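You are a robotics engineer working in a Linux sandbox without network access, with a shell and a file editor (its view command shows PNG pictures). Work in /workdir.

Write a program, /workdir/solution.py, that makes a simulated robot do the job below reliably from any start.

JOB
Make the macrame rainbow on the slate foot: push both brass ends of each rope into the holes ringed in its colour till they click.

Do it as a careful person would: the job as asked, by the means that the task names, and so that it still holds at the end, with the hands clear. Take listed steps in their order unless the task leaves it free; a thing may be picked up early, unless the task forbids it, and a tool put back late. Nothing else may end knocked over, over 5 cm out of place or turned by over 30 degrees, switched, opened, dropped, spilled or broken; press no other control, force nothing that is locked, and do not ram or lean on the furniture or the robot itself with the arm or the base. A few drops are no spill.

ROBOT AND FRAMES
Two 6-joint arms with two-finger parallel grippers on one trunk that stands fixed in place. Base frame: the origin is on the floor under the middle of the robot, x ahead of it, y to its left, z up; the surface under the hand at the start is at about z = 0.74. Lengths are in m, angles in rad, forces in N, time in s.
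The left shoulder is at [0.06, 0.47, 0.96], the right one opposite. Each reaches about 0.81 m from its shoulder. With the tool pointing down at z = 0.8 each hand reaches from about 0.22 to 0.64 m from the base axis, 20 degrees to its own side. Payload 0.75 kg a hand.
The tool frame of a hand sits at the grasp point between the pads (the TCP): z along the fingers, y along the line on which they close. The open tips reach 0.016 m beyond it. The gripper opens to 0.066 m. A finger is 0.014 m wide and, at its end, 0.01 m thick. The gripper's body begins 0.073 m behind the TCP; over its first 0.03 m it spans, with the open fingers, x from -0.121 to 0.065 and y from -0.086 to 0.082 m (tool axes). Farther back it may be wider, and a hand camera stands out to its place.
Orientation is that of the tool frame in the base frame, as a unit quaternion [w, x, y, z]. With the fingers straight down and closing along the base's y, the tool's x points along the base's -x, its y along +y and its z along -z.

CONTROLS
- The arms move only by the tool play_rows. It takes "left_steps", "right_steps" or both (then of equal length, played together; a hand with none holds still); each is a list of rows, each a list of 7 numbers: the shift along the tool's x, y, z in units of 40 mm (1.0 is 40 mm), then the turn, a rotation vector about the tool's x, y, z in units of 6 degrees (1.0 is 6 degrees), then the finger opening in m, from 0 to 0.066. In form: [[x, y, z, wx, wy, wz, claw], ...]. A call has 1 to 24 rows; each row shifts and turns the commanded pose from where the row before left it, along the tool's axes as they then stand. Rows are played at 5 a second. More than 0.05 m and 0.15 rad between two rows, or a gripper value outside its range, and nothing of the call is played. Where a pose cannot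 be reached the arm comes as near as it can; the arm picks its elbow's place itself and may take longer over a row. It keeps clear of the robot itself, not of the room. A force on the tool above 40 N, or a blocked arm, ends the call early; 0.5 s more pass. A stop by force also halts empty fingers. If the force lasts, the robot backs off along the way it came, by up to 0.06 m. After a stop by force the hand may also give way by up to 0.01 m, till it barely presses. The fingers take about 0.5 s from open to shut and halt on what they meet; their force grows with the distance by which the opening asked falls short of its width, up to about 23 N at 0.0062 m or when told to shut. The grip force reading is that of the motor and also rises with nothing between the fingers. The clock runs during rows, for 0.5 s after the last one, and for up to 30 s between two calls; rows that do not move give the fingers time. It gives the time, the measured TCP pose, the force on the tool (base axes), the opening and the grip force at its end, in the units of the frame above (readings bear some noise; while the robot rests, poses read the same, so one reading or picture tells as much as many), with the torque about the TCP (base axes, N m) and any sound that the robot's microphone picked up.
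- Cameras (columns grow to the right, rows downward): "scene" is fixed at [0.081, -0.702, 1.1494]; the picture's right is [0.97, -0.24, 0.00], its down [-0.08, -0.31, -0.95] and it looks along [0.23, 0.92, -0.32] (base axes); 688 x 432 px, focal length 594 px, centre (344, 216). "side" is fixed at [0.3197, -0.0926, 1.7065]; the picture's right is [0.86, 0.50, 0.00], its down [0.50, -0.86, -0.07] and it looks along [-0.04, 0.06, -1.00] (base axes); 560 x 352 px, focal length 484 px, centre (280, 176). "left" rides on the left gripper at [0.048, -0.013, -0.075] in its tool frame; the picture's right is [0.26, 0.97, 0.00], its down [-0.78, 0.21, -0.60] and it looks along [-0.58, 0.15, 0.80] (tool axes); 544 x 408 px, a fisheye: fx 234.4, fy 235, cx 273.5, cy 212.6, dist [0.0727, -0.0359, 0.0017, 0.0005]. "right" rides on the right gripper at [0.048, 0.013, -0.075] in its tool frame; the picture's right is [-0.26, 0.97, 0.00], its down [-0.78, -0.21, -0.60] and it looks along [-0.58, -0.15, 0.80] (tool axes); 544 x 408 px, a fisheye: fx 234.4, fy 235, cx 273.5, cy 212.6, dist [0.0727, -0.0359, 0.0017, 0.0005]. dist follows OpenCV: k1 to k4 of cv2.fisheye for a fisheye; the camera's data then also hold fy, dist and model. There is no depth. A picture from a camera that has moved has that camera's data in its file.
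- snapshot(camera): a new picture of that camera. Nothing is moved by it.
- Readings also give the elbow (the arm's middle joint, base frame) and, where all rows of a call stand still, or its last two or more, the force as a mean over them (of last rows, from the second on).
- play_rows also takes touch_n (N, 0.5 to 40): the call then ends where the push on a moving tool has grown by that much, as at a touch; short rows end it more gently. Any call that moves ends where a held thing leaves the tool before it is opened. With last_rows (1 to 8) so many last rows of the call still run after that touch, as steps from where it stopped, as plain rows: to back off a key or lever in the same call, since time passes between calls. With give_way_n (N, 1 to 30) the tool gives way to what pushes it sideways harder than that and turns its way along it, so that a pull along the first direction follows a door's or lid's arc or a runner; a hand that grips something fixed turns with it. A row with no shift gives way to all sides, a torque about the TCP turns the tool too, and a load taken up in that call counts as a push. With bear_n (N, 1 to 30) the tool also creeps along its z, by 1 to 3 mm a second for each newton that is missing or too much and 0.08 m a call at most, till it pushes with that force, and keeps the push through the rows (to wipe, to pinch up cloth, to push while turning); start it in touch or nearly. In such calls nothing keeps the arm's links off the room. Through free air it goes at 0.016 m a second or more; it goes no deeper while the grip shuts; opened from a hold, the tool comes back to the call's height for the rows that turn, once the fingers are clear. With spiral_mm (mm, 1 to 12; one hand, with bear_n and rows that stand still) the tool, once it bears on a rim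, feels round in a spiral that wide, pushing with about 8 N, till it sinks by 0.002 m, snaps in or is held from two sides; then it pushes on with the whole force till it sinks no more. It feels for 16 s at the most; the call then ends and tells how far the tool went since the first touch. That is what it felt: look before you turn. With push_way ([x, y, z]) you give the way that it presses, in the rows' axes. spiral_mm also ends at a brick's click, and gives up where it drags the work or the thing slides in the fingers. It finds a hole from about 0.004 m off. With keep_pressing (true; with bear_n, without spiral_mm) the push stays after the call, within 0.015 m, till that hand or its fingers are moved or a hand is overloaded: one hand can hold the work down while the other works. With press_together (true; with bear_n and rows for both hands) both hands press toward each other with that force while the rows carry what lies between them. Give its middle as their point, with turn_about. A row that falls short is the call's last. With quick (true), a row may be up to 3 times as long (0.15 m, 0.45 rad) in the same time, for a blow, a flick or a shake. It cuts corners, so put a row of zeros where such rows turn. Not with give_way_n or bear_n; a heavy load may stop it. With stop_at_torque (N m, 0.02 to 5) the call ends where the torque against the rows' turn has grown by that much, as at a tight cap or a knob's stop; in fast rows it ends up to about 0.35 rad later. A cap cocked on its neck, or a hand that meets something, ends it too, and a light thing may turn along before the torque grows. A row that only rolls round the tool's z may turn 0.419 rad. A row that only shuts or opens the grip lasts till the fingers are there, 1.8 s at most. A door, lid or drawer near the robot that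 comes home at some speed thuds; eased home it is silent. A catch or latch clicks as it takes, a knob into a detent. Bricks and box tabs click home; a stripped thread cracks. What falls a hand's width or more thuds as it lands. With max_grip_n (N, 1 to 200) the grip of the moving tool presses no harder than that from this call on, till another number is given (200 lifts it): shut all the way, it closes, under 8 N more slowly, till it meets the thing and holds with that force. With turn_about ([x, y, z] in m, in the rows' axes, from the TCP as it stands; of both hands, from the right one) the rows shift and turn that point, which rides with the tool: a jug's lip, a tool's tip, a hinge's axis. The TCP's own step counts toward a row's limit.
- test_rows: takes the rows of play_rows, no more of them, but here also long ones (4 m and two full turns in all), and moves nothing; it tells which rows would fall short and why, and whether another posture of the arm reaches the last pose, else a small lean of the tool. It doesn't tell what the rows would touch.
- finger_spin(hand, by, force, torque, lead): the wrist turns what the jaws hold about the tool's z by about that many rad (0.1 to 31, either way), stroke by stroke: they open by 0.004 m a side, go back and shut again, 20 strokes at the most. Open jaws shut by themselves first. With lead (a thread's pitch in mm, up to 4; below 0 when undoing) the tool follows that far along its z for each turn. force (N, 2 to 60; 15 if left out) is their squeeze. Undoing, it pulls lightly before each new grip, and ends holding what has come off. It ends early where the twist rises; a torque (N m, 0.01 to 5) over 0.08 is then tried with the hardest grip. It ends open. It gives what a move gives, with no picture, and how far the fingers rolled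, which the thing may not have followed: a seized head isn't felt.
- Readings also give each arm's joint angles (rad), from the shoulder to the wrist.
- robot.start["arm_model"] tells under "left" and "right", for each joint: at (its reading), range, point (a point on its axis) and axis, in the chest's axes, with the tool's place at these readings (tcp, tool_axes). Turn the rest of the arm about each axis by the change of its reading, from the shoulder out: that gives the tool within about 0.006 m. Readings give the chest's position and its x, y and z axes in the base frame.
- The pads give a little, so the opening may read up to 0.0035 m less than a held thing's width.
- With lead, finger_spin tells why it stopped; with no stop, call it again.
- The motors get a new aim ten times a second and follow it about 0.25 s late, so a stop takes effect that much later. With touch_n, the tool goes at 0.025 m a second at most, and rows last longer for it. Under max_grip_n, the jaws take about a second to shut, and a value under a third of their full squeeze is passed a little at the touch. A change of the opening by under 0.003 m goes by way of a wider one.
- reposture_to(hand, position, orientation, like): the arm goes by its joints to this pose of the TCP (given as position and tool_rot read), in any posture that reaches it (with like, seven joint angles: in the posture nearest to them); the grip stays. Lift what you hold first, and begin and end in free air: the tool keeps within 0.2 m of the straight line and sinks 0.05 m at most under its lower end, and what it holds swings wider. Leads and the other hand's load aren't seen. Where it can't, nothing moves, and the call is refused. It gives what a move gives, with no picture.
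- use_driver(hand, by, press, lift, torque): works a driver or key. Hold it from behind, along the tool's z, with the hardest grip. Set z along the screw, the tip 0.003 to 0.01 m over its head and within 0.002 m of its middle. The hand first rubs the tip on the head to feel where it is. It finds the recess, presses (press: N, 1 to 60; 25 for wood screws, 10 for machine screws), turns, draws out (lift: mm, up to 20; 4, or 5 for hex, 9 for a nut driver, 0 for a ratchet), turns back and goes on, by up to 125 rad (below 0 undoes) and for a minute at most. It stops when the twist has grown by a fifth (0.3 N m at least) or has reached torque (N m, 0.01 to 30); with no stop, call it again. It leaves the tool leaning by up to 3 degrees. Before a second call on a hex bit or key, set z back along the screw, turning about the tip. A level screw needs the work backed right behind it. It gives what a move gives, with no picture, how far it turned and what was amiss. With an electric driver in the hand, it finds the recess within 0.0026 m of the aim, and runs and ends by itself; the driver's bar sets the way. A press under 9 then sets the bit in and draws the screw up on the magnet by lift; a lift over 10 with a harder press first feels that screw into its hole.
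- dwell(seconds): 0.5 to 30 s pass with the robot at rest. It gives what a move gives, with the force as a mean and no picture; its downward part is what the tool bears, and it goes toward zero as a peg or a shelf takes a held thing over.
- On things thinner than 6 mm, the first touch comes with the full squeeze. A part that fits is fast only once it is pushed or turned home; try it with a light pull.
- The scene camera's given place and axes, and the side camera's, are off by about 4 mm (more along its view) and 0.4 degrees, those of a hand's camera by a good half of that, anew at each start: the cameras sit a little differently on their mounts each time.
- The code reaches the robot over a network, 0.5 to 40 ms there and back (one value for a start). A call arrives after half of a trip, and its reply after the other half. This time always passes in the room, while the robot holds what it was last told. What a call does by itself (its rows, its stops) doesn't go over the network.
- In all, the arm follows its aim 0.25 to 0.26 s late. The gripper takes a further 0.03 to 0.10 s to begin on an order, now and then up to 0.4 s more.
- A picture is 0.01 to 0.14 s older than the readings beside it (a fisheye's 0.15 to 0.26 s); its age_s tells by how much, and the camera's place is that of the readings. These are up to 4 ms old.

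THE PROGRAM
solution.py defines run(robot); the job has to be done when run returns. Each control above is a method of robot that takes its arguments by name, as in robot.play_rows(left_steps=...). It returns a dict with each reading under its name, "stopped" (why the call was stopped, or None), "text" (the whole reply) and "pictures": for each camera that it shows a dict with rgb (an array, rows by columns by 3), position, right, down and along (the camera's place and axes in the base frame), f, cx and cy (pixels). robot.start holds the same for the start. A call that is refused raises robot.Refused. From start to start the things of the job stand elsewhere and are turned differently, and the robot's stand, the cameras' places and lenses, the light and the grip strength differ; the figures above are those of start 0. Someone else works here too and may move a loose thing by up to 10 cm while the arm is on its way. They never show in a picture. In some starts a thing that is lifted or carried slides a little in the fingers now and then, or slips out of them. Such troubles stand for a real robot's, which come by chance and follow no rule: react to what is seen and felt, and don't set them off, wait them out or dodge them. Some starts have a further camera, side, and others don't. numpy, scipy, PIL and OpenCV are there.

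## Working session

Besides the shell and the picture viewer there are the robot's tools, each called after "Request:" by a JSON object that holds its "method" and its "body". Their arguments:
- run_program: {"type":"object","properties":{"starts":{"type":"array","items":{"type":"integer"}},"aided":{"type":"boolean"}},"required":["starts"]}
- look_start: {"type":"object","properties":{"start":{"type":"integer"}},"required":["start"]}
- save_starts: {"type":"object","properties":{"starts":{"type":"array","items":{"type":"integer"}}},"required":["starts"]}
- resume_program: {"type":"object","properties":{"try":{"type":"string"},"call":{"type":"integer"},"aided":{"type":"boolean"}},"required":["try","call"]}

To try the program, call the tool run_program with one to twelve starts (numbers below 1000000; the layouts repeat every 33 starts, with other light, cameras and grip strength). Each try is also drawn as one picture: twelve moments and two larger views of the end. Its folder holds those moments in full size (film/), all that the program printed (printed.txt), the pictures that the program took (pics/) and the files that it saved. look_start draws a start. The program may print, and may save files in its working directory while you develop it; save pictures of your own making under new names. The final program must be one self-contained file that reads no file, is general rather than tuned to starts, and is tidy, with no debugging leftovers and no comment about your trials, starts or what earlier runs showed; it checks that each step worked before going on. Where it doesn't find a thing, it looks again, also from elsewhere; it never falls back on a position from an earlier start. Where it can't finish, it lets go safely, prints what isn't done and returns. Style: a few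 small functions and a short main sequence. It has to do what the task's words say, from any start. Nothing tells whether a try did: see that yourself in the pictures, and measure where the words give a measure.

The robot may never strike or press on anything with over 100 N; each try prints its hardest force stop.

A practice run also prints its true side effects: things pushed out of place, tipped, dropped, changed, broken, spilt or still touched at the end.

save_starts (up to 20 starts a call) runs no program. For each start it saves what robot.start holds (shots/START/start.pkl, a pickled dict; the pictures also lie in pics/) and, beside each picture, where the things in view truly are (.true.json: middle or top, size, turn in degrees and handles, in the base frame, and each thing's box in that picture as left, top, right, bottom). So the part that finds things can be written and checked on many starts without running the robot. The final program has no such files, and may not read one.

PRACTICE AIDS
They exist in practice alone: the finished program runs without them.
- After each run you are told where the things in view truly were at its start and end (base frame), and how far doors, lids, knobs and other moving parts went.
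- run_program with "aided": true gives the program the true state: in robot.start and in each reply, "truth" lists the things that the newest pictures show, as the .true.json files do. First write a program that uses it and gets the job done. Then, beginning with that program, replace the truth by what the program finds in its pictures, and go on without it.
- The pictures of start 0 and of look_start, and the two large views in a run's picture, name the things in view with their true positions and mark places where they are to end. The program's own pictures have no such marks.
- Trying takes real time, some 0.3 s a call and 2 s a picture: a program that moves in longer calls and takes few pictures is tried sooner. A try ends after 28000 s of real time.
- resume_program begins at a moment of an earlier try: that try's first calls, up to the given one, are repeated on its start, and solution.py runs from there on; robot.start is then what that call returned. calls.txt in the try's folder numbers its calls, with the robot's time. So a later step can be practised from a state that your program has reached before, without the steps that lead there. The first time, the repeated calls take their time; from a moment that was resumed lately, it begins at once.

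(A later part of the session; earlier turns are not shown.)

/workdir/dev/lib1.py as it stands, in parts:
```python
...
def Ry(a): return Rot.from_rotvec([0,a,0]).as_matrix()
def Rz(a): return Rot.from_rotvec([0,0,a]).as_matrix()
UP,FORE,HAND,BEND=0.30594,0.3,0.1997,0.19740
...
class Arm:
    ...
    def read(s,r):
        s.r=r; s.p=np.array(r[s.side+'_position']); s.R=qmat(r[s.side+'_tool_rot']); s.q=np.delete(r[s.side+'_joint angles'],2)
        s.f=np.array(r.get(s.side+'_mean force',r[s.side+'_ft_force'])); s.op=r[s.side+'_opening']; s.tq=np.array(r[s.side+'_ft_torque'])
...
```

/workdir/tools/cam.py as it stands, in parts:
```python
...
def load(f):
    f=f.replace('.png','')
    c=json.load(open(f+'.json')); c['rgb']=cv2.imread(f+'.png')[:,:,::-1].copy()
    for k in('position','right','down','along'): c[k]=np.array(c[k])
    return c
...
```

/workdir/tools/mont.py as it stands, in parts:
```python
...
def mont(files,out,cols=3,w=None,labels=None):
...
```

View /workdir/view/a.png

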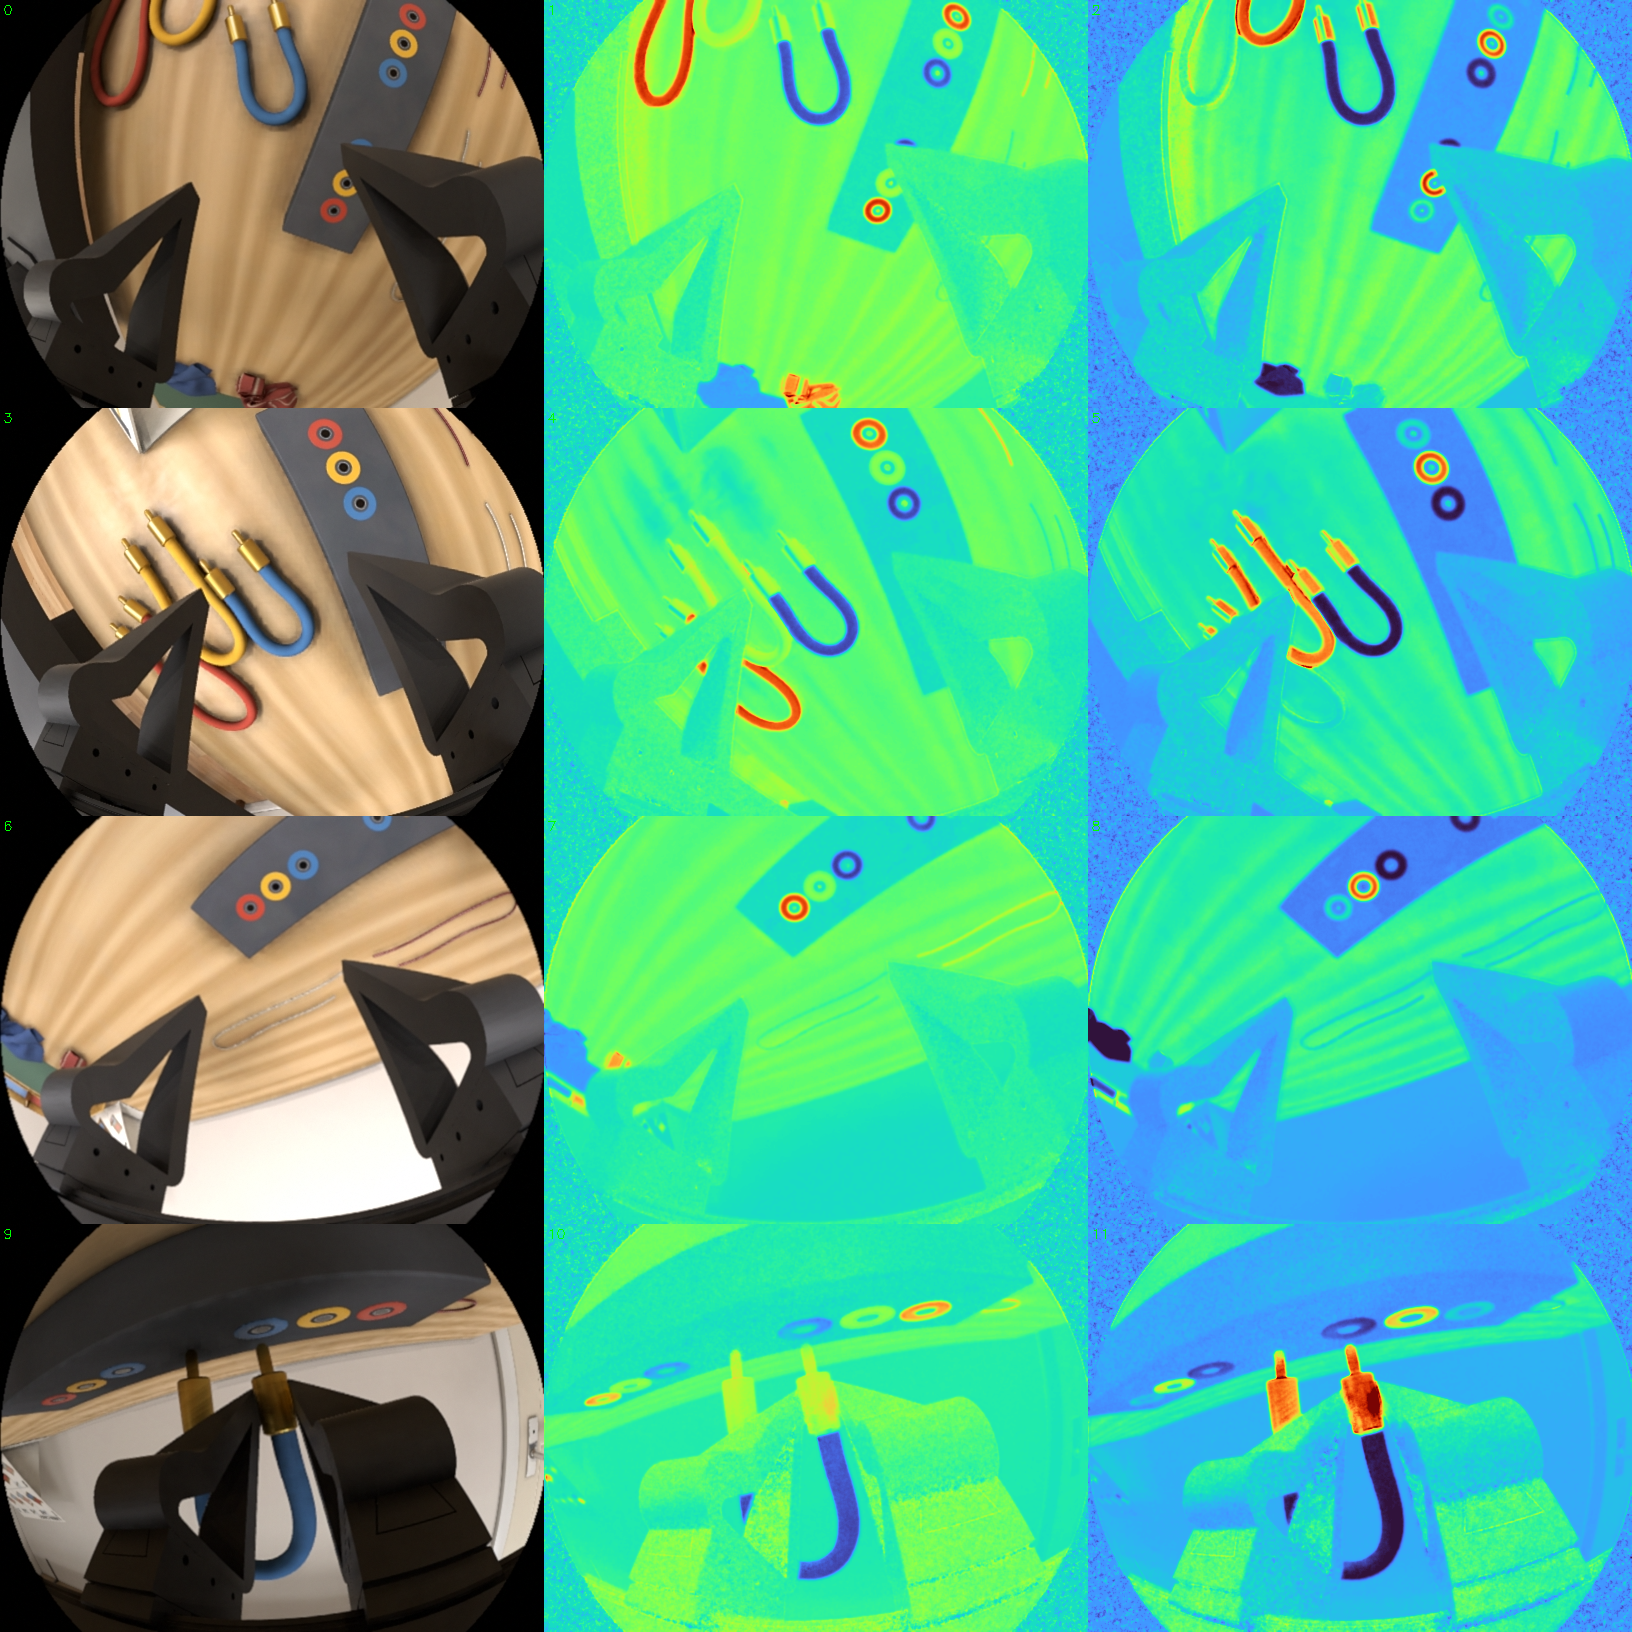

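```bash
cd /workdir; cat > dev/vis1.py <<'E'
import numpy as np, cv2
from scipy.spatial.transform import Rotation as Rot
from scipy.ndimage import map_coordinates
HOLES=[(c,s*d) for c,d in(('blue',0.036),('yellow',0.064),('red',0.092)) for s in(-1,1)]
HALF=np.array([0.0375,0.13,0.016])
class View:
    def __init__(s,c):
        s.c=c; s.pos=np.array(c['position']); u,_,vt=np.linalg.svd(np.column_stack([c['right'],c['down'],c['along']])); s.R=u@vt
        s.rgb=cv2.GaussianBlur(c['rgb'].astype(np.float32),(0,0),0.6); l=np.log(s.rgb+6); s.a=l[...,0]-l[...,1]; s.b=l[...,1]-l[...,2]
    def pix(s,X):
        c=s.c; r=np.hypot(X[...,0],X[...,1])+1e-12; t=np.arctan2(r,X[...,2]); k=c['dist']; t2=t*t
        d=t*(1+t2*(k[0]+t2*(k[1]+t2*(k[2]+t2*k[3]))))/r
        return np.stack([c['f']*X[...,0]*d+c['cx'],c['fy']*X[...,1]*d+c['cy']],-1)
def sample(img,uv):
    sh=uv.shape[:-1]; m=uv.reshape(-1,sh[-1],2).astype(np.float32)
    return cv2.remap(img,m,None,cv2.INTER_LINEAR,borderMode=cv2.BORDER_CONSTANT).reshape(sh+img.shape[2:])
def foot_contour(eye,rr=0.0125):
    """points, tangents-side inner points, kinds in foot frame (origin top centre)"""
    P=[];Q=[];T=[];K=[]
    a=np.linspace(0,2*np.pi,20,endpoint=False); n=np.stack([np.cos(a),np.sin(a),0*a],1)
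    for c,y in HOLES:
        P+=list(n*rr+[0,y,0]); Q+=list(n*rr*0.9+[0,y,0]); T+=list(np.cross(n,[0,0,1])); K+=[c]*20
    e=eye+[0,0,HALF[2]]
    for ax in range(3):
        i,j=[k for k in range(3) if k!=ax]
        for si in(-1,1):
            for sj in(-1,1):
                if (e[i]*si>HALF[i])==(e[j]*sj>HALF[j]): continue
                for t in np.arange(-HALF[ax]+0.006,HALF[ax]-0.004,0.008):
                    p=np.zeros(3); p[ax]=t; p[i]=si*HALF[i]; p[j]=sj*HALF[j]; q=p.copy(); q[i]-=si*0.001; q[j]-=sj*0.001
                    P.append(p-[0,0,HALF[2]]); Q.append(q-[0,0,HALF[2]]); T.append(np.eye(3)[ax]); K.append('slate')
    return np.array(P),np.array(Q),np.array(T),np.array(K)
def fit_foot(v,pos,R,widths=(30,20,12,8,5,3,3),sp=0.02,sr=0.08):
    """pos,R: camera in foot frame"""
    r,g,b=[v.rgb[...,k] for k in range(3)]
    sig=lambda x:1/(1+np.exp(-np.clip(x,-20,20)))
    cls={'red':sig((v.a-0.45)/0.06),'yellow':sig((v.b-0.55)/0.08),'blue':sig((-v.a-0.2)/0.05),'slate':sig((0.12-v.b)/0.05)*sig((135-g)/10)}
    wood=sig((v.b-0.2)/0.04)*sig((g-55)/8); grey=sig((0.2-v.b)/0.05)*sig((0.25-abs(v.a))/0.04)
    lin={'red':r-g,'yellow':(r+g)/2-b,'blue':b-r,'slate':-r}
    x=np.zeros(6)
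    def pose(x): return pos+x[:3],Rot.from_rotvec(x[3:]).as_matrix()@R
    def pr(x,P): p,M=pose(x); return v.pix((P-p)@M)
    for w in widths:
        P,Q,T,K=foot_contour(pose(x)[0]); u=pr(x,P); t=pr(x,P+T*1e-4)-u; n=t[:,::-1]*[1,-1]; n/=np.linalg.norm(n,axis=1)[:,None]
        n*=np.sign(((u-pr(x,Q))*n).sum(1))[:,None]
        ts=np.arange(-w-2,w+2.1,0.5); uv=u[:,None]+n[:,None]*ts[None,:,None]
        off=np.zeros(len(P)); wt=np.zeros(len(P))
        for k in cls:
            m=K==k; ci=sample(cls[k],uv[m]); co=sample(wood if k=='slate' else grey,uv[m]); L=sample(lin[k],uv[m])
            q=ci[:,:-8]*co[:,8:]; gr=np.maximum(L[:,3:-5]-L[:,5:-3],0); sc=q*gr*np.exp(-0.5*(ts[4:-4]/w)**2)
            j=np.clip(sc.argmax(1),1,sc.shape[1]-2); i=np.arange(len(j))
            d=gr[i,j-1]-2*gr[i,j]+gr[i,j+1]; off[m]=ts[4:-4][j]+0.5*np.clip(0.5*(gr[i,j-1]-gr[i,j+1])/np.minimum(d,-1e-3),-1,1)
            wt[m]=(q[i,j]>0.4)*(gr[i,j]>4)
        wt*=np.hypot(u[:,0]-273,u[:,1]-208)<262
        tgt=(u*n).sum(1)+off
        for it in range(4):
            u=pr(x,P); res=(u*n).sum(1)-tgt
            J=np.stack([((pr(x+np.eye(6)[k]*1e-5,P)-u)*n).sum(1)/1e-5 for k in range(6)],1)
            s=max(0.5,w/4); W=wt/(1+(res/s)**2)/s**2/4; pri=np.array([sp]*3+[sr]*3)**-2
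            H=J.T@(J*W[:,None])+np.diag(pri); x=x-np.linalg.solve(H,J.T@(W*res)+pri*x)
    good=(wt>0)&(abs(res)<1)
    return *pose(x),np.linalg.inv(H),dict(u=u,good=good,res=res,K=K,wt=wt,P=P)
E
cat > tools/cal1.py <<'E'
import sys,pickle,time; sys.path[:0]=['tools','dev']
from vis1 import *; from mont import mont
np.set_printoptions(precision=2,suppress=True,linewidth=200)
out={}
for s in(2,5,7,13):
    L=pickle.load(open(f'runs/011_start{s}/log.pkl','rb')); ims=[]; out[s]=[]
    ft=[t for l in L for t in l['truth'] if 'slate' in t['name']][0]
    F=np.array(ft['centre'])+[0,0,0.016]; RF=Rot.from_euler('z',ft['yaw']+90,degrees=True).as_matrix()
    for k,l in enumerate(L):
        v=View(l['cam']); p,R,C,d=fit_foot(v,RF.T@(v.pos-F),RF.T@v.R)
        p=RF@p+F; R=RF@R; dR=R@v.R.T; tcp=p+dR@(l['p']-v.pos); g=d['good']
        l.update(tp=tcp,tR=dR@l['R'],cp_=p,cR_=R,C=C,n=g.sum(),nw=(d['wt']>0).sum(),rad=np.mean(d['res'][g&(d['K']!='slate')]),sl=np.mean(d['res'][g&(d['K']=='slate')]))
        if s==2: print(k,g.sum(),l['nw'],'tcp',(tcp-l['p'])*1000,'rot',np.degrees(Rot.from_matrix(dR).as_rotvec()),'sd',np.sqrt(np.diag(C))[:3].max().round(5)*1000,l['q'],l['f'])
        im=l['cam']['rgb'][:,:,::-1].copy()
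        for u,gg in zip(d['u'],g): cv2.circle(im,tuple(int(a*16) for a in u),12,(0,255,0) if gg else (0,0,255),-1,cv2.LINE_AA,4)
        ims.append(im); out[s].append({k:v for k,v in l.items() if k not in('cam','truth')})
    print(s,[(l['n'],l['nw']) for l in out[s] if l['n']<0.85*l['nw'] or l['n']<60],np.nanmean([l['rad'] for l in out[s]]),np.nanmean([l['sl'] for l in out[s]]))
    if s==2: mont(ims[::4],'view/a.png',3,544)
pickle.dump(out,open('dev/cal.pkl','wb'))
E
time python3 tools/cal1.py 2>&1 | grep -v Warn
```

```text
  return _methods._mean(a, axis=axis, dtype=dtype,
  ret = ret.dtype.type(ret / rcount)
0 55 56 tcp [-0.38 -3.19  5.11] rot [-0.64  0.19  1.04] sd 7.9399999999999995 [0.97 0.68 1.38 0.09 0.87 2.77] [-4.83 -7.4   1.38]
1 107 112 tcp [-1.66 -3.97  3.99] rot [-0.68 -0.47  0.99] sd 4.2700000000000005 [0.95 0.55 1.49 0.1  0.79 2.85] [ 5.66  8.19 -1.88]
2 142 143 tcp [ 1.26 -3.35  7.44] rot [1.38 0.05 1.23] sd 2.65 [0.52 0.55 1.52 0.52 1.11 1.39] [ 4.29  2.82 -0.66]
3 114 120 tcp [-0.01 -4.55  6.82] rot [ 0.19 -0.14  1.29] sd 2.44 [0.8  0.63 1.42 0.38 0.78 2.25] [-6.91 -6.65  1.37]
4 102 105 tcp [-0.05 -4.81  4.92] rot [ 0.09 -0.49  1.41] sd 2.52 [0.84 0.62 1.53 0.37 0.66 2.33] [ 6.93  6.83 -3.6 ]
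5 141 150 tcp [-0.26 -3.    6.48] rot [0.28 0.15 1.48] sd 2.19 [0.8  0.7  1.24 0.26 1.13 1.82] [-7.45 -7.38  0.57]
6 137 138 tcp [-1.41 -0.82  8.7 ] rot [-0.03  0.12  1.13] sd 4.17 [0.59 0.32 1.72 0.46 0.98 1.81] [ 6.61  4.8  -1.15]
7 109 113 tcp [-2.11 -5.43  5.07] rot [ 0.13 -0.08  1.65] sd 3.31 [0.91 0.52 1.42 0.12 1.02 2.59] [-5.46 -7.3  -0.29]
8 137 144 tcp [ 0.11 -3.05  6.94] rot [0.18 0.3  1.51] sd 2.9499999999999997 [0.81 0.7  1.16 0.28 1.15 1.98] [-7.87 -7.5   0.14]
9 75 84 tcp [-0.95 -2.57  6.6 ] rot [-0.02  0.09  1.19] sd 2.5300000000000002 [0.78 0.55 1.57 0.17 0.83 2.54] [ 6.6   7.12 -2.71]
10 42 44 tcp [ 0.75 -3.62  5.07] rot [-0.46  0.27  1.02] sd 8.58 [0.95 0.48 1.8  0.26 0.45 2.66] [ 4.89  6.56 -3.67]
11 129 135 tcp [-0.55 -2.43  6.91] rot [0.34 0.07 1.5 ] sd 3.8 [0.77 0.58 1.3  0.37 1.2  1.7 ] [-7.69 -6.82  0.11]
12 193 200 tcp [-5.42 -3.72  3.18] rot [-1.05  0.16  0.72] sd 2.26 [ 0.91  0.56  1.31 -0.39  1.24  1.54] [-5.78 -7.65 -0.86]
13 191 200 tcp [-3.14 -4.65  7.07] rot [-0.44  0.18  1.06] sd 2.89 [ 0.65  0.41  1.53  0.15  0.9  -0.45] [ 8.33  6.71 -0.82]
14 188 203 tcp [-2.16 -4.84  5.34] rot [-0.76  0.37  1.03] sd 1.6 [ 0.84  0.87  0.88 -0.22  1.16  0.78] [ -9.41 -10.4   -0.25]
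15 164 178 tcp [-2.03 -4.95  4.26] rot [-0.69  0.06  0.68] sd 1.89 [ 0.79  0.5   1.61 -0.02  0.77  0.05] [ 5.73  7.14 -2.7 ]
16 185 191 tcp [ 0.1  -5.36  6.72] rot [0.46 0.66 1.52] sd 3.54 [ 0.67  0.8   0.96  0.09  1.27 -0.57] [-9.61 -7.16 -0.16]
17 185 195 tcp [-2.29 -4.18  5.7 ] rot [-0.47  0.03  0.96] sd 1.7 [ 0.78  0.68  1.26  0.01  1.08 -0.02] [ 8.87  8.44 -2.07]
18 175 181 tcp [-3.26 -5.36  7.1 ] rot [-0.51  0.25  0.61] sd 2.0100000000000002 [ 0.65  0.45  1.77  0.09  0.72 -0.31] [ 6.18  5.51 -3.1 ]
19 158 159 tcp [-1.8  -3.52  7.52] rot [-0.22  1.06  0.96] sd 2.14 [ 0.52  0.56  1.45 -0.06  1.01  0.41] [-8.15 -4.73  0.54]
20 190 192 tcp [-2.16 -4.7   8.2 ] rot [-0.09  0.52  1.07] sd 2.61 [ 0.57  0.48  1.5   0.1   1.01 -0.5 ] [ 8.66  5.52 -1.91]
21 177 183 tcp [-4.14 -3.27  4.86] rot [-0.81  0.39  1.16] sd 3.0 [ 0.9   0.66  1.1  -0.2   1.3   1.19] [-7.54 -9.73 -1.15]
22 198 205 tcp [-0.67 -2.93  7.43] rot [0.07 1.29 1.41] sd 2.31 [ 0.7   0.77  0.95 -0.02  1.41  1.14] [-8.93 -7.89 -0.68]
23 174 184 tcp [-2.8  -3.96  4.82] rot [-1.04  0.5   0.73] sd 2.16 [ 0.88  0.72  1.12 -0.26  1.17  1.07] [ 9.01 10.95 -1.32]
24 119 127 tcp [ -1.68 -10.76   1.19] rot [-1.02 -1.73  0.26] sd 1.6900000000000002 [ 0.83  0.58  1.5  -0.64  0.36  0.82] [-6.29 -6.15  1.27]
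25 135 154 tcp [ 1.08 -9.77  2.39] rot [-1.62 -1.57 -0.76] sd 0.8099999999999999 [ 0.95  0.77  1.43 -1.37  0.63  1.83] [-4.82 -7.07  3.08]
26 38 40 tcp [  3.8  -15.05   6.24] rot [-0.53 -1.15 -0.53] sd 6.13 [ 0.84  0.61  1.67 -1.98  0.39  2.22] [ 5.56  6.64 -3.73]
27 158 181 tcp [-1.63 -7.72  2.43] rot [-2.06 -1.13 -0.86] sd 1.05 [ 0.93  0.61  1.54 -1.02  0.68  1.55] [-0.99 -0.98 -3.85]
28 139 150 tcp [-2.67 -9.25  2.02] rot [-1.21 -1.52  0.26] sd 1.57 [ 0.81  0.6   1.44 -0.56  0.5   0.82] [-5.93 -6.01  0.11]
29 88 93 tcp [  1.47 -11.46   2.84] rot [-1.05 -2.19 -0.62] sd 1.52 [ 0.83  0.58  1.67 -1.55  0.41  1.86] [ 6.38  6.44 -4.29]
30 142 155 tcp [-0.06 -8.99  3.22] rot [-1.95 -1.84 -1.12] sd 0.67 [ 0.87  0.67  1.6  -1.41  0.6   1.89] [-4.71 -6.43  2.4 ]
31 122 134 tcp [  0.32 -10.52   2.01] rot [-1.4  -2.06 -0.64] sd 1.24 [ 0.98  0.7   1.5  -1.48  0.62  1.9 ] [-4.8  -6.81  2.33]
32 129 136 tcp [ -0.28 -10.04   3.22] rot [-1.69 -1.78 -0.5 ] sd 1.26 [ 0.78  0.55  1.66 -1.12  0.4   1.45] [ 5.18  6.14 -4.37]
33 160 165 tcp [-3.72 -8.29  1.87] rot [-1.81 -1.57 -0.42] sd 1.46 [ 0.76  0.45  1.71 -0.82  0.5   1.2 ] [ 5.54  6.36 -3.39]
34 144 162 tcp [ 0.78 -9.25  3.08] rot [-1.9  -1.89 -1.39] sd 0.86 [ 0.94  0.64  1.73 -1.67  0.69  2.21] [1.52 1.45 2.48]
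35 97 103 tcp [ -0.54 -11.07   1.81] rot [-0.9  -1.22  0.11] sd 1.86 [ 0.86  0.64  1.41 -0.83  0.47  1.11] [-4.52 -4.86 -0.16]
2 [(np.int64(55), np.int64(56)), (np.int64(42), np.int64(44)), (np.int64(38), np.int64(40))] 0.1947345343500213 0.16275955147704785
5 [(np.int64(26), np.int64(26)), (np.int64(32), np.int64(32)), (np.int64(25), np.int64(25))] 0.2142920567097537 0.11031743730531257
7 [(np.int64(57), np.int64(57))] 0.21400264620771256 0.13859349658918577
13 [(np.int64(144), np.int64(172)), (np.int64(146), np.int64(174)), (np.int64(19), np.int64(19)), (np.int64(154), np.int64(186)), (np.int64(11), np.int64(11))] 0.228127860030565 0.11189049392497909
real	0m11.052s
user	0m10.897s
sys	0m0.261s
```

```bash
cd /workdir; cat > tools/cal2.py <<'E'
import pickle,sys; exec(open('dev/lib1.py').read())
from scipy.optimize import least_squares
np.set_printoptions(precision=2,suppress=True,linewidth=200)
D=pickle.load(open('dev/cal.pkl','rb'))
def chain(q,s=1):
    S=np.array([0.06,-0.47*s,0.96]); A=Rz(s*q[0]); B=A@Ry(q[1]+q[2]); Cc=B@Rz(s*q[3]); R=Cc@Ry(q[4])@Rz(s*q[5])
    E=S+(A@Ry(q[1]+BEND))[:,2]*UP; W=E+B[:,2]*FORE; T=W+R[:,2]*HAND
    return np.array([S,S,E,W,W,W]),np.array([[0,0,s],A[:,1],A[:,1],s*B[:,2],Cc[:,1],s*R[:,2]]),T,R,E,W
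def jac(q,p):
    P,A,*_=chain(q); return np.vstack([np.cross(A,p-P).T,A.T])
def grav(q):
    P,A,T,R,E,W=chain(q); ms=[(0.8,(P[0]+E)/2,2),(0.75,(E+W)/2,3),(0.9,W+R[:,2]*0.08-R[:,0]*0.012,6)]
    t=np.zeros(6)
    for m,c,n in ms: t[:n]+=(np.cross(c-P,[0,0,-9.81*m])*A).sum(1)[:n]
    return t
for name in('none','off','off+flex','off+flex+lash','off+flex+lash+fric'):
  print(name)
  for s,L in D.items():
    L=[l for l in L if l['n']>70]
    A=[];B=[];Ws=[]
    for l in L:
        cam=l['p']+l['R']@[0.048,0.0126,-0.0745]; dR=l['tR']@l['R'].T
        e=np.r_[l['tp']+dR@(cam-l['p'])-cam,Rot.from_matrix(dR).as_rotvec()]
        J=jac(l['q'],cam); g=grav(l['q']); tau=jac(l['q'],l['p']).T@np.r_[l['f'],l['tq']]
        mount=np.zeros((6,6)); mount[:3,:3]=l['R']; mount[3:,3:]=l['R']
        foot=np.zeros((6,3)); foot[0,0]=foot[1,1]=1; foot[:3,2]=np.cross([0,0,1],cam-[0.49,-0.1,0]); foot[5,2]=1
        cols=[mount,foot]; pri=[0.0015]*3+[0.003]*3+[0.0004]*2+[0.005]
        if 'off' in name: cols.append(J); pri+=[0.03]*6
        if 'flex' in name: cols.append((J*g)[:,1:]); pri+=[0.01,0.01,0.05,0.05,0.1]
        if 'lash' in name: cols.append((J*np.tanh(g/0.03))[:,3:]); pri+=[0.02]*3
        if 'fric' in name: cols.append(J*tau); pri+=[0.01]*6
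        Wt=np.linalg.cholesky(np.linalg.inv(l['C']/4+np.diag([0.0003]*3+[0.002]*3)**2)).T
        A.append(np.hstack(cols)); B.append(e); Ws.append(Wt)
    M=np.vstack([w@a for w,a in zip(Ws,A)]+[np.diag(1/np.array(pri))]); y=np.r_[np.concatenate([w@b for w,b in zip(Ws,B)]),np.zeros(len(pri))]
    x=np.linalg.lstsq(M,y,rcond=None)[0]; r=np.array([b-a@x for a,b in zip(A,B)])
    rt=np.array([e[:3]+np.cross(e[3:],-l['R']@[0.048,0.0126,-0.0745]) for e,l in zip(r,L)])
    print(s,'chi %.2f'%np.sqrt(np.mean((M@x-y)**2)),'tcp mm',rt.std(0)*1000,'deg',np.degrees(r[:,3:].std(0)),'mount',x[:3]*1000,np.degrees(x[3:6]),'\n     ',np.degrees(x[9:]))
E
python3 tools/cal2.py
```

```text
none
2 chi 4.11 tcp mm [2.28 2.08 1.4 ] deg [0.41 0.85 0.46] mount [ 2.34 -4.29 -4.22] [ 0.21 -0.47 -2.48] 
      []
5 chi 8.41 tcp mm [4.14 2.93 2.77] deg [1.01 1.96 0.49] mount [-4.26  5.3   5.66] [ 2.21 -1.01  0.89] 
      []
7 chi 5.24 tcp mm [2.83 2.88 1.55] deg [0.59 0.86 0.78] mount [ 1.56 -4.01 -0.67] [ 0.11 -0.16  0.  ] 
      []
13 chi 7.43 tcp mm [4.47 3.24 2.32] deg [0.65 1.45 0.76] mount [ 0.3  -0.3  -2.47] [ 1.03 -0.68  1.91] 
      []
off
2 chi 1.60 tcp mm [1.16 1.11 1.  ] deg [0.43 0.45 0.26] mount [ 2.22 -0.56 -5.01] [-0.04 -0.51 -0.02] 
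      [-0.62  0.14 -0.51  0.94  1.26 -2.49]
5 chi 1.68 tcp mm [1.29 1.07 0.88] deg [0.36 0.61 0.31] mount [-0.29  3.21  2.65] [ 0.09 -0.56 -0.01] 
      [-0.04  0.58 -1.17 -1.71  3.27  2.32]
7 chi 1.61 tcp mm [0.98 1.28 1.04] deg [0.42 0.4  0.24] mount [ 1.86 -0.34 -0.06] [ 0.22 -0.72  0.01] 
      [-0.84 -0.05 -0.32  1.98  1.04 -0.69]
13 chi 1.65 tcp mm [1.12 1.77 1.34] deg [0.57 0.53 0.32] mount [ 2.45  2.57 -1.44] [ 0.3  -0.84 -0.01] 
      [-1.05 -0.38 -0.04  1.36  2.07  1.37]
off+flex
2 chi 1.53 tcp mm [1.16 1.12 0.98] deg [0.41 0.4  0.24] mount [ 2.44 -0.55 -6.15] [-0.09 -0.42 -0.02] 
      [-0.63  0.58 -0.41  0.92  1.43 -2.32 -0.02 -0.12 -0.7  -0.44 -2.1 ]
5 chi 1.54 tcp mm [1.29 1.09 0.81] deg [0.35 0.61 0.29] mount [-0.19  3.08  1.28] [-0.   -0.44 -0.01] 
      [-0.01  1.39 -1.07 -1.76  3.47  2.58 -0.06 -0.16 -1.06 -0.47  1.51]
7 chi 1.56 tcp mm [0.98 1.28 1.  ] deg [0.41 0.36 0.24] mount [ 1.98 -0.38 -0.75] [ 0.16 -0.65  0.01] 
      [-0.81  0.22 -0.17  1.91  1.14 -0.52 -0.01 -0.1  -0.42 -0.37  5.67]
13 chi 1.59 tcp mm [1.09 1.77 1.31] deg [0.56 0.52 0.32] mount [ 2.5   2.49 -1.92] [ 0.24 -0.74 -0.  ] 
      [-1.03 -0.16  0.36  1.27  2.19  1.5  -0.01 -0.17 -0.16 -0.38  0.71]
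off+flex+lash
2 chi 1.52 tcp mm [1.17 1.12 0.99] deg [0.41 0.4  0.24] mount [ 2.46 -0.53 -6.13] [-0.08 -0.43 -0.02] 
      [-0.63  0.58 -0.43  0.93  1.42 -2.32 -0.02 -0.11 -0.81 -0.43 -0.89  0.02 -0.   -1.18]
5 chi 1.51 tcp mm [1.29 1.1  0.8 ] deg [0.34 0.62 0.31] mount [-0.19  3.15  1.34] [-0.02 -0.47 -0.01] 
      [-0.01  1.39 -1.09 -1.76  3.49  2.57 -0.06 -0.16 -0.46 -0.3   1.01 -0.11 -0.05  1.34]
7 chi 1.53 tcp mm [1.   1.29 1.  ] deg [0.41 0.36 0.24] mount [ 1.98 -0.39 -0.69] [ 0.13 -0.64  0.01] 
      [-0.81  0.21 -0.2   1.88  1.15 -0.51 -0.01 -0.09  0.19 -0.32 -3.53 -0.1  -0.02  0.6 ]
13 chi 1.58 tcp mm [1.1  1.78 1.31] deg [0.56 0.51 0.32] mount [ 2.47  2.45 -1.98] [ 0.23 -0.74 -0.  ] 
      [-1.02 -0.14  0.32  1.26  2.23  1.52 -0.01 -0.16 -0.16 -0.16  0.37  0.   -0.08  0.49]
off+flex+lash+fric
2 chi 1.47 tcp mm [1.13 1.16 0.99] deg [0.4  0.41 0.24] mount [ 2.47 -0.55 -6.13] [-0.07 -0.44 -0.02] 
      [-0.63  0.68 -0.73  0.94  1.42 -2.33 -0.03 -0.03 -0.77 -0.59 -1.07  0.02  0.02 -1.42  0.   -0.02  0.01 -0.16 -0.06 -0.42]
5 chi 1.47 tcp mm [1.27 1.11 0.8 ] deg [0.34 0.63 0.3 ] mount [-0.2   3.18  1.59] [ 0.01 -0.49 -0.01] 
      [-0.02  1.39 -1.04 -1.74  3.49  2.52 -0.06 -0.17 -0.62 -0.07  0.93 -0.08 -0.06  1.24 -0.   -0.03  0.02  0.04 -0.07 -0.35]
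7 chi 1.50 tcp mm [0.95 1.3  1.02] deg [0.4  0.38 0.24] mount [ 2.04 -0.34 -0.67] [ 0.14 -0.63  0.01] 
      [-0.81  0.19 -0.27  1.86  1.15 -0.48 -0.01 -0.07  0.27 -0.5  -3.21 -0.11  0.    0.65 -0.01 -0.    0.   -0.12 -0.04 -0.55]
13 chi 1.54 tcp mm [1.09 1.76 1.31] deg [0.56 0.51 0.31] mount [ 2.48  2.44 -2.06] [ 0.24 -0.72 -0.  ] 
      [-1.02 -0.08  0.33  1.26  2.24  1.54 -0.02 -0.17 -0.24 -0.21  0.22  0.01 -0.06  0.29 -0.01  0.02  0.01  0.02 -0.05  0.3 ]
```

```bash
cd /workdir; cat > tools/cal3.py <<'E'
import sys,pickle,time; sys.path[:0]=['tools','dev']
import vis1; from vis1 import *
np.set_printoptions(precision=3,suppress=True,linewidth=200)
names='blue yellow red rr ringz hx hy ztop zbot cx cy biasring biasslate f k1 yoff xoff'.split()
for s in(2,5,7,13):
    L=pickle.load(open(f'runs/011_start{s}/log.pkl','rb'))
    ft=[t for l in L for t in l['truth'] if 'slate' in t['name']][0]
    F=np.array(ft['centre'])+[0,0,0.016]; RF=Rot.from_euler('z',ft['yaw']+90,degrees=True).as_matrix()
    H=np.zeros((len(names),)*2); g=np.zeros(len(names)); rs=[]
    for l in L:
        v=View(l['cam']); p,R,C,d=fit_foot(v,RF.T@(v.pos-F),RF.T@v.R); m=d['good']
        if m.sum()<90: continue
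        P,Q,T,K=foot_contour(p)
        if len(P)!=len(m): continue
        pr=lambda P,p=p,R=R: v.pix((P-p)@R)
        u=pr(P); t=pr(P+T*1e-4)-u; n=t[:,::-1]*[1,-1]; n/=np.linalg.norm(n,axis=1)[:,None]; n*=np.sign(((u-pr(Q))*n).sum(1))[:,None]
        D=lambda dP:((pr(P+dP*1e-5)-u)*n).sum(1)/1e-2
        ring=(K!='slate')[:,None]*1.; sl=1-ring; sy=np.sign(P[:,1:2])*[0,1,0]
        cols=[D((K==c)[:,None]*sy) for c in('blue','yellow','red')]+[D(ring*(P-Q)/0.00125),D(ring*[0,0,1]),
          D(sl*(abs(P[:,:1])>0.0374)*np.sign(P[:,:1])*[1,0,0]),D(sl*(abs(P[:,1:2])>0.1299)*sy),D(sl*(P[:,2:]>-1e-4)*[0,0,1]),D(sl*(P[:,2:]<-0.0319)*[0,0,1]),n[:,0],n[:,1],ring[:,0],sl[:,0]]
        uc=u-[273.5,212.6]; cols+=[(uc*n).sum(1)*0.01,(uc*n).sum(1)*0.01*(uc**2).sum(1)/234**2,D(ring*[0,1,0]),D(ring*[1,0,0])]
        Jp=[D(np.eye(3)[k]+0*P) for k in range(3)]+[D(np.cross(np.eye(3)[k],P)*10) for k in range(3)]
        A=np.array(cols).T[m]; B=np.array(Jp).T[m]; A-=B@np.linalg.lstsq(B,A,rcond=None)[0]; r=d['res'][m]
        H+=A.T@A; g+=A.T@r; rs.append((A,r))
    pri=np.full(len(names),1e-1); pri[[names.index(k) for k in('ringz','hy')]]=1e6
    x=-np.linalg.solve(H+np.diag(pri),g)
    print(s,' '.join('%s %.2f'%a for a in zip(names,x)),'rms',np.std(np.concatenate([r for A,r in rs])),np.std(np.concatenate([r+A@x for A,r in rs])))
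E
python3 tools/cal3.py
```

```text
2 blue 0.18 yellow 0.29 red 0.41 rr -0.56 ringz 0.00 hx -0.31 hy -0.00 ztop -1.06 zbot 0.75 cx 0.40 cy 0.73 biasring 0.21 biasslate 0.17 f 0.14 k1 -0.02 yoff 0.06 xoff -0.07 rms 0.3426239342622032 0.1845616893961748
5 blue 0.08 yellow 0.14 red 0.23 rr -0.54 ringz 0.00 hx -0.13 hy 0.00 ztop -1.23 zbot 0.91 cx -0.07 cy 0.19 biasring 0.20 biasslate 0.17 f 0.38 k1 -0.22 yoff 0.05 xoff -0.23 rms 0.35282470070038685 0.20301960992524776
7 blue 0.12 yellow 0.20 red 0.29 rr -0.59 ringz 0.00 hx -0.25 hy -0.00 ztop -1.21 zbot 0.48 cx 0.53 cy 0.74 biasring 0.20 biasslate 0.20 f 0.09 k1 -0.06 yoff 0.00 xoff -0.30 rms 0.3476463678643848 0.19475709674383093
13 blue 0.09 yellow 0.13 red 0.24 rr -0.59 ringz 0.00 hx -0.15 hy 0.00 ztop -1.41 zbot 1.02 cx 0.80 cy 0.13 biasring 0.25 biasslate 0.15 f -0.10 k1 0.00 yoff 0.17 xoff -0.22 rms 0.35542287610670464 0.215711909538695
```

```bash
cd /workdir; ls; ls dev tools runs view | head -120; cat dev/lib1.py
```

```text
dev
pics
runs
shots
solution.py
start0
tools
view
dev:
cal.pkl
e1.py
lib0.py
lib1.py
vis1.py

runs:
003_start2
004_start2
005_start2
006_start2
007_start2
008_start2
009_start2
010_start2
011_start13
011_start2
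011_start5
011_start7

tools:
cal1.py
cal2.py
cal3.py
cam.py
mont.py

view:
a.png
b.png
import time, pickle, json
import numpy as np, cv2
from scipy.spatial.transform import Rotation as Rot
np.set_printoptions(precision=4, suppress=True, linewidth=200)
def qmat(q): return Rot.from_quat([q[1],q[2],q[3],q[0]]).as_matrix()
def matq(R): q=Rot.from_matrix(R).as_quat(); return [float(q[3]),*map(float,q[:3])]
def unit(v): v=np.asarray(v,float); return v/np.linalg.norm(v)
def frame(z,y):
    z=unit(z); y=unit(np.asarray(y,float)-z*np.dot(y,z)); return np.column_stack([np.cross(y,z),y,z])
def lean(head,tilt,flip=False):
    h,t=np.radians(head),np.radians(tilt)
    z=[np.cos(h)*np.sin(t),np.sin(h)*np.sin(t),-np.cos(t)]
    y=np.array([-np.sin(h),np.cos(h),0])*(-1 if flip else 1)
    return frame(z,y)
def Ry(a): return Rot.from_rotvec([0,a,0]).as_matrix()
def Rz(a): return Rot.from_rotvec([0,0,a]).as_matrix()
UP,FORE,HAND,BEND=0.30594,0.3,0.1997,0.19740
def fk(q,s):
    S=np.array([0.06,-0.47*s,0.96]); A=Rz(s*q[0]); B=A@Ry(q[1]+q[2]); R=B@Rz(s*q[3])@Ry(q[4])@Rz(s*q[5])
    return S+(A@Ry(q[1]+BEND))[:,2]*UP+B[:,2]*FORE+R[:,2]*HAND,R
def ik(p,R,s):
    w=p-R[:,2]*HAND-[0.06,-0.47*s,0.96]; d=np.linalg.norm(w)
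    if d>UP+FORE-0.004: return None
    az=np.arctan2(w[1],w[0]); down=np.arccos(w[2]/d)
    a=down-np.arccos((UP**2+d*d-FORE**2)/(2*UP*d)); b=down+np.arccos((FORE**2+d*d-UP**2)/(2*FORE*d))
    M=(Rz(az)@Ry(b)).T@R
    return np.array([s*az,a-BEND,b-a+BEND,s*np.arctan2(M[1,2],M[0,2]),np.arccos(M[2,2]),s*np.arctan2(M[2,1],-M[2,0])])
LOG=[]
class Arm:
    def __init__(s,robot,side):
        s.robot=robot; s.side=side; s.s=1 if side=='right' else -1; s.read(robot.start); s.cp,s.cR=s.p.copy(),s.R.copy(); s.claw=0.066
    def read(s,r):
        s.r=r; s.p=np.array(r[s.side+'_position']); s.R=qmat(r[s.side+'_tool_rot']); s.q=np.delete(r[s.side+'_joint angles'],2)
        s.f=np.array(r.get(s.side+'_mean force',r[s.side+'_ft_force'])); s.op=r[s.side+'_opening']; s.tq=np.array(r[s.side+'_ft_torque'])
    def play(s,poses,hold=0,**kw):
        rows=[]
        for p,R in poses:
            rows.append([float(x) for x in (*(s.cR.T@(p-s.cp)/0.04),*(Rot.from_matrix(s.cR.T@R).as_rotvec()/np.radians(6)),s.claw)]); s.cp,s.cR=p,R
        rows+=[[0,0,0,0,0,0,s.claw]]*hold
        for i in range(0,len(rows),24):
            r=s.robot.play_rows(**{s.side+'_steps':rows[i:i+24]},**kw); s.read(r)
            if r['stopped']: print('STOP',r['stopped']); break
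        print(s.side,'t',r['time_s'],'p',s.p,'err',((s.p-s.cp)*1000).round(1),np.degrees(Rot.from_matrix(s.R@s.cR.T).as_rotvec()).round(1),'f',s.f.round(1),'op',s.op,extra(r))
        return r
    def go(s,p,R=None,claw=None,step=0.03,turn=0.12,**kw):
        p=np.array(p,float); R=s.cR if R is None else R
        if claw is not None: s.claw=claw
        rv=Rot.from_matrix(s.cR.T@R).as_rotvec()
        n=int(max(1,np.ceil(np.linalg.norm(p-s.cp)/step),np.ceil(np.linalg.norm(rv)/turn)))
        return s.play([(s.cp+(p-s.cp)*k/n,s.cR@Rot.from_rotvec(rv*k/n).as_matrix()) for k in range(1,n+1)],**kw)
    def joints(s,p,R,**kw):
        q0,q1=ik(s.cp,s.cR,s.s),ik(np.array(p,float),R,s.s)
        for n in range(1,200):
            ps=[fk(q0+(q1-q0)*k/n,s.s) for k in range(n+1)]
            if all(np.linalg.norm(a[0]-b[0])<0.035 and Rot.from_matrix(a[1].T@b[1]).magnitude()<0.14 for a,b in zip(ps,ps[1:])): break
        return s.play(ps[1:],**kw)
    def fine(s,p,R=None,n=3,tol=0.001,**kw):
        p=np.array(p,float); R=s.R if R is None else R
        for i in range(n):
            r=s.go(s.cp+p-s.p,R@s.R.T@s.cR,**kw)
            if np.linalg.norm(s.p-p)<tol or r['stopped']: break
        return r
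    def shot(s,tag=''):
        r=s.robot.snapshot(camera=s.side); c=r['pictures'][s.side]
        LOG.append(dict(tag=tag,side=s.side,cam=c,p=s.p,R=s.R,q=s.q,f=s.f,tq=s.tq,cp=s.cp,cR=s.cR,op=s.op,truth=r.get('truth')))
        return r
def save(): pickle.dump(LOG,open('log.pkl','wb'))
def truth(r,name): return [t for t in r.get('truth',[]) if t['name']==name]
def ends(r,c): return [(np.array(t['centre']),t['tilt'],t['yaw']) for t in truth(r,c+' rope brass end')]
def extra(r): return {k:v for k,v in r.items() if v and not k.startswith(('left','right_','chest','right j','text','head','time','truth','pict'))}
def snap(robot,*cams):
    for c in cams: r=robot.snapshot(camera=c)
    return r
def state(robot,c,*cams):
    r=snap(robot,*cams); print(c,ends(r,c),[(t['centre'],t['top_z']) for t in truth(r,c+' rope')]); return r
```

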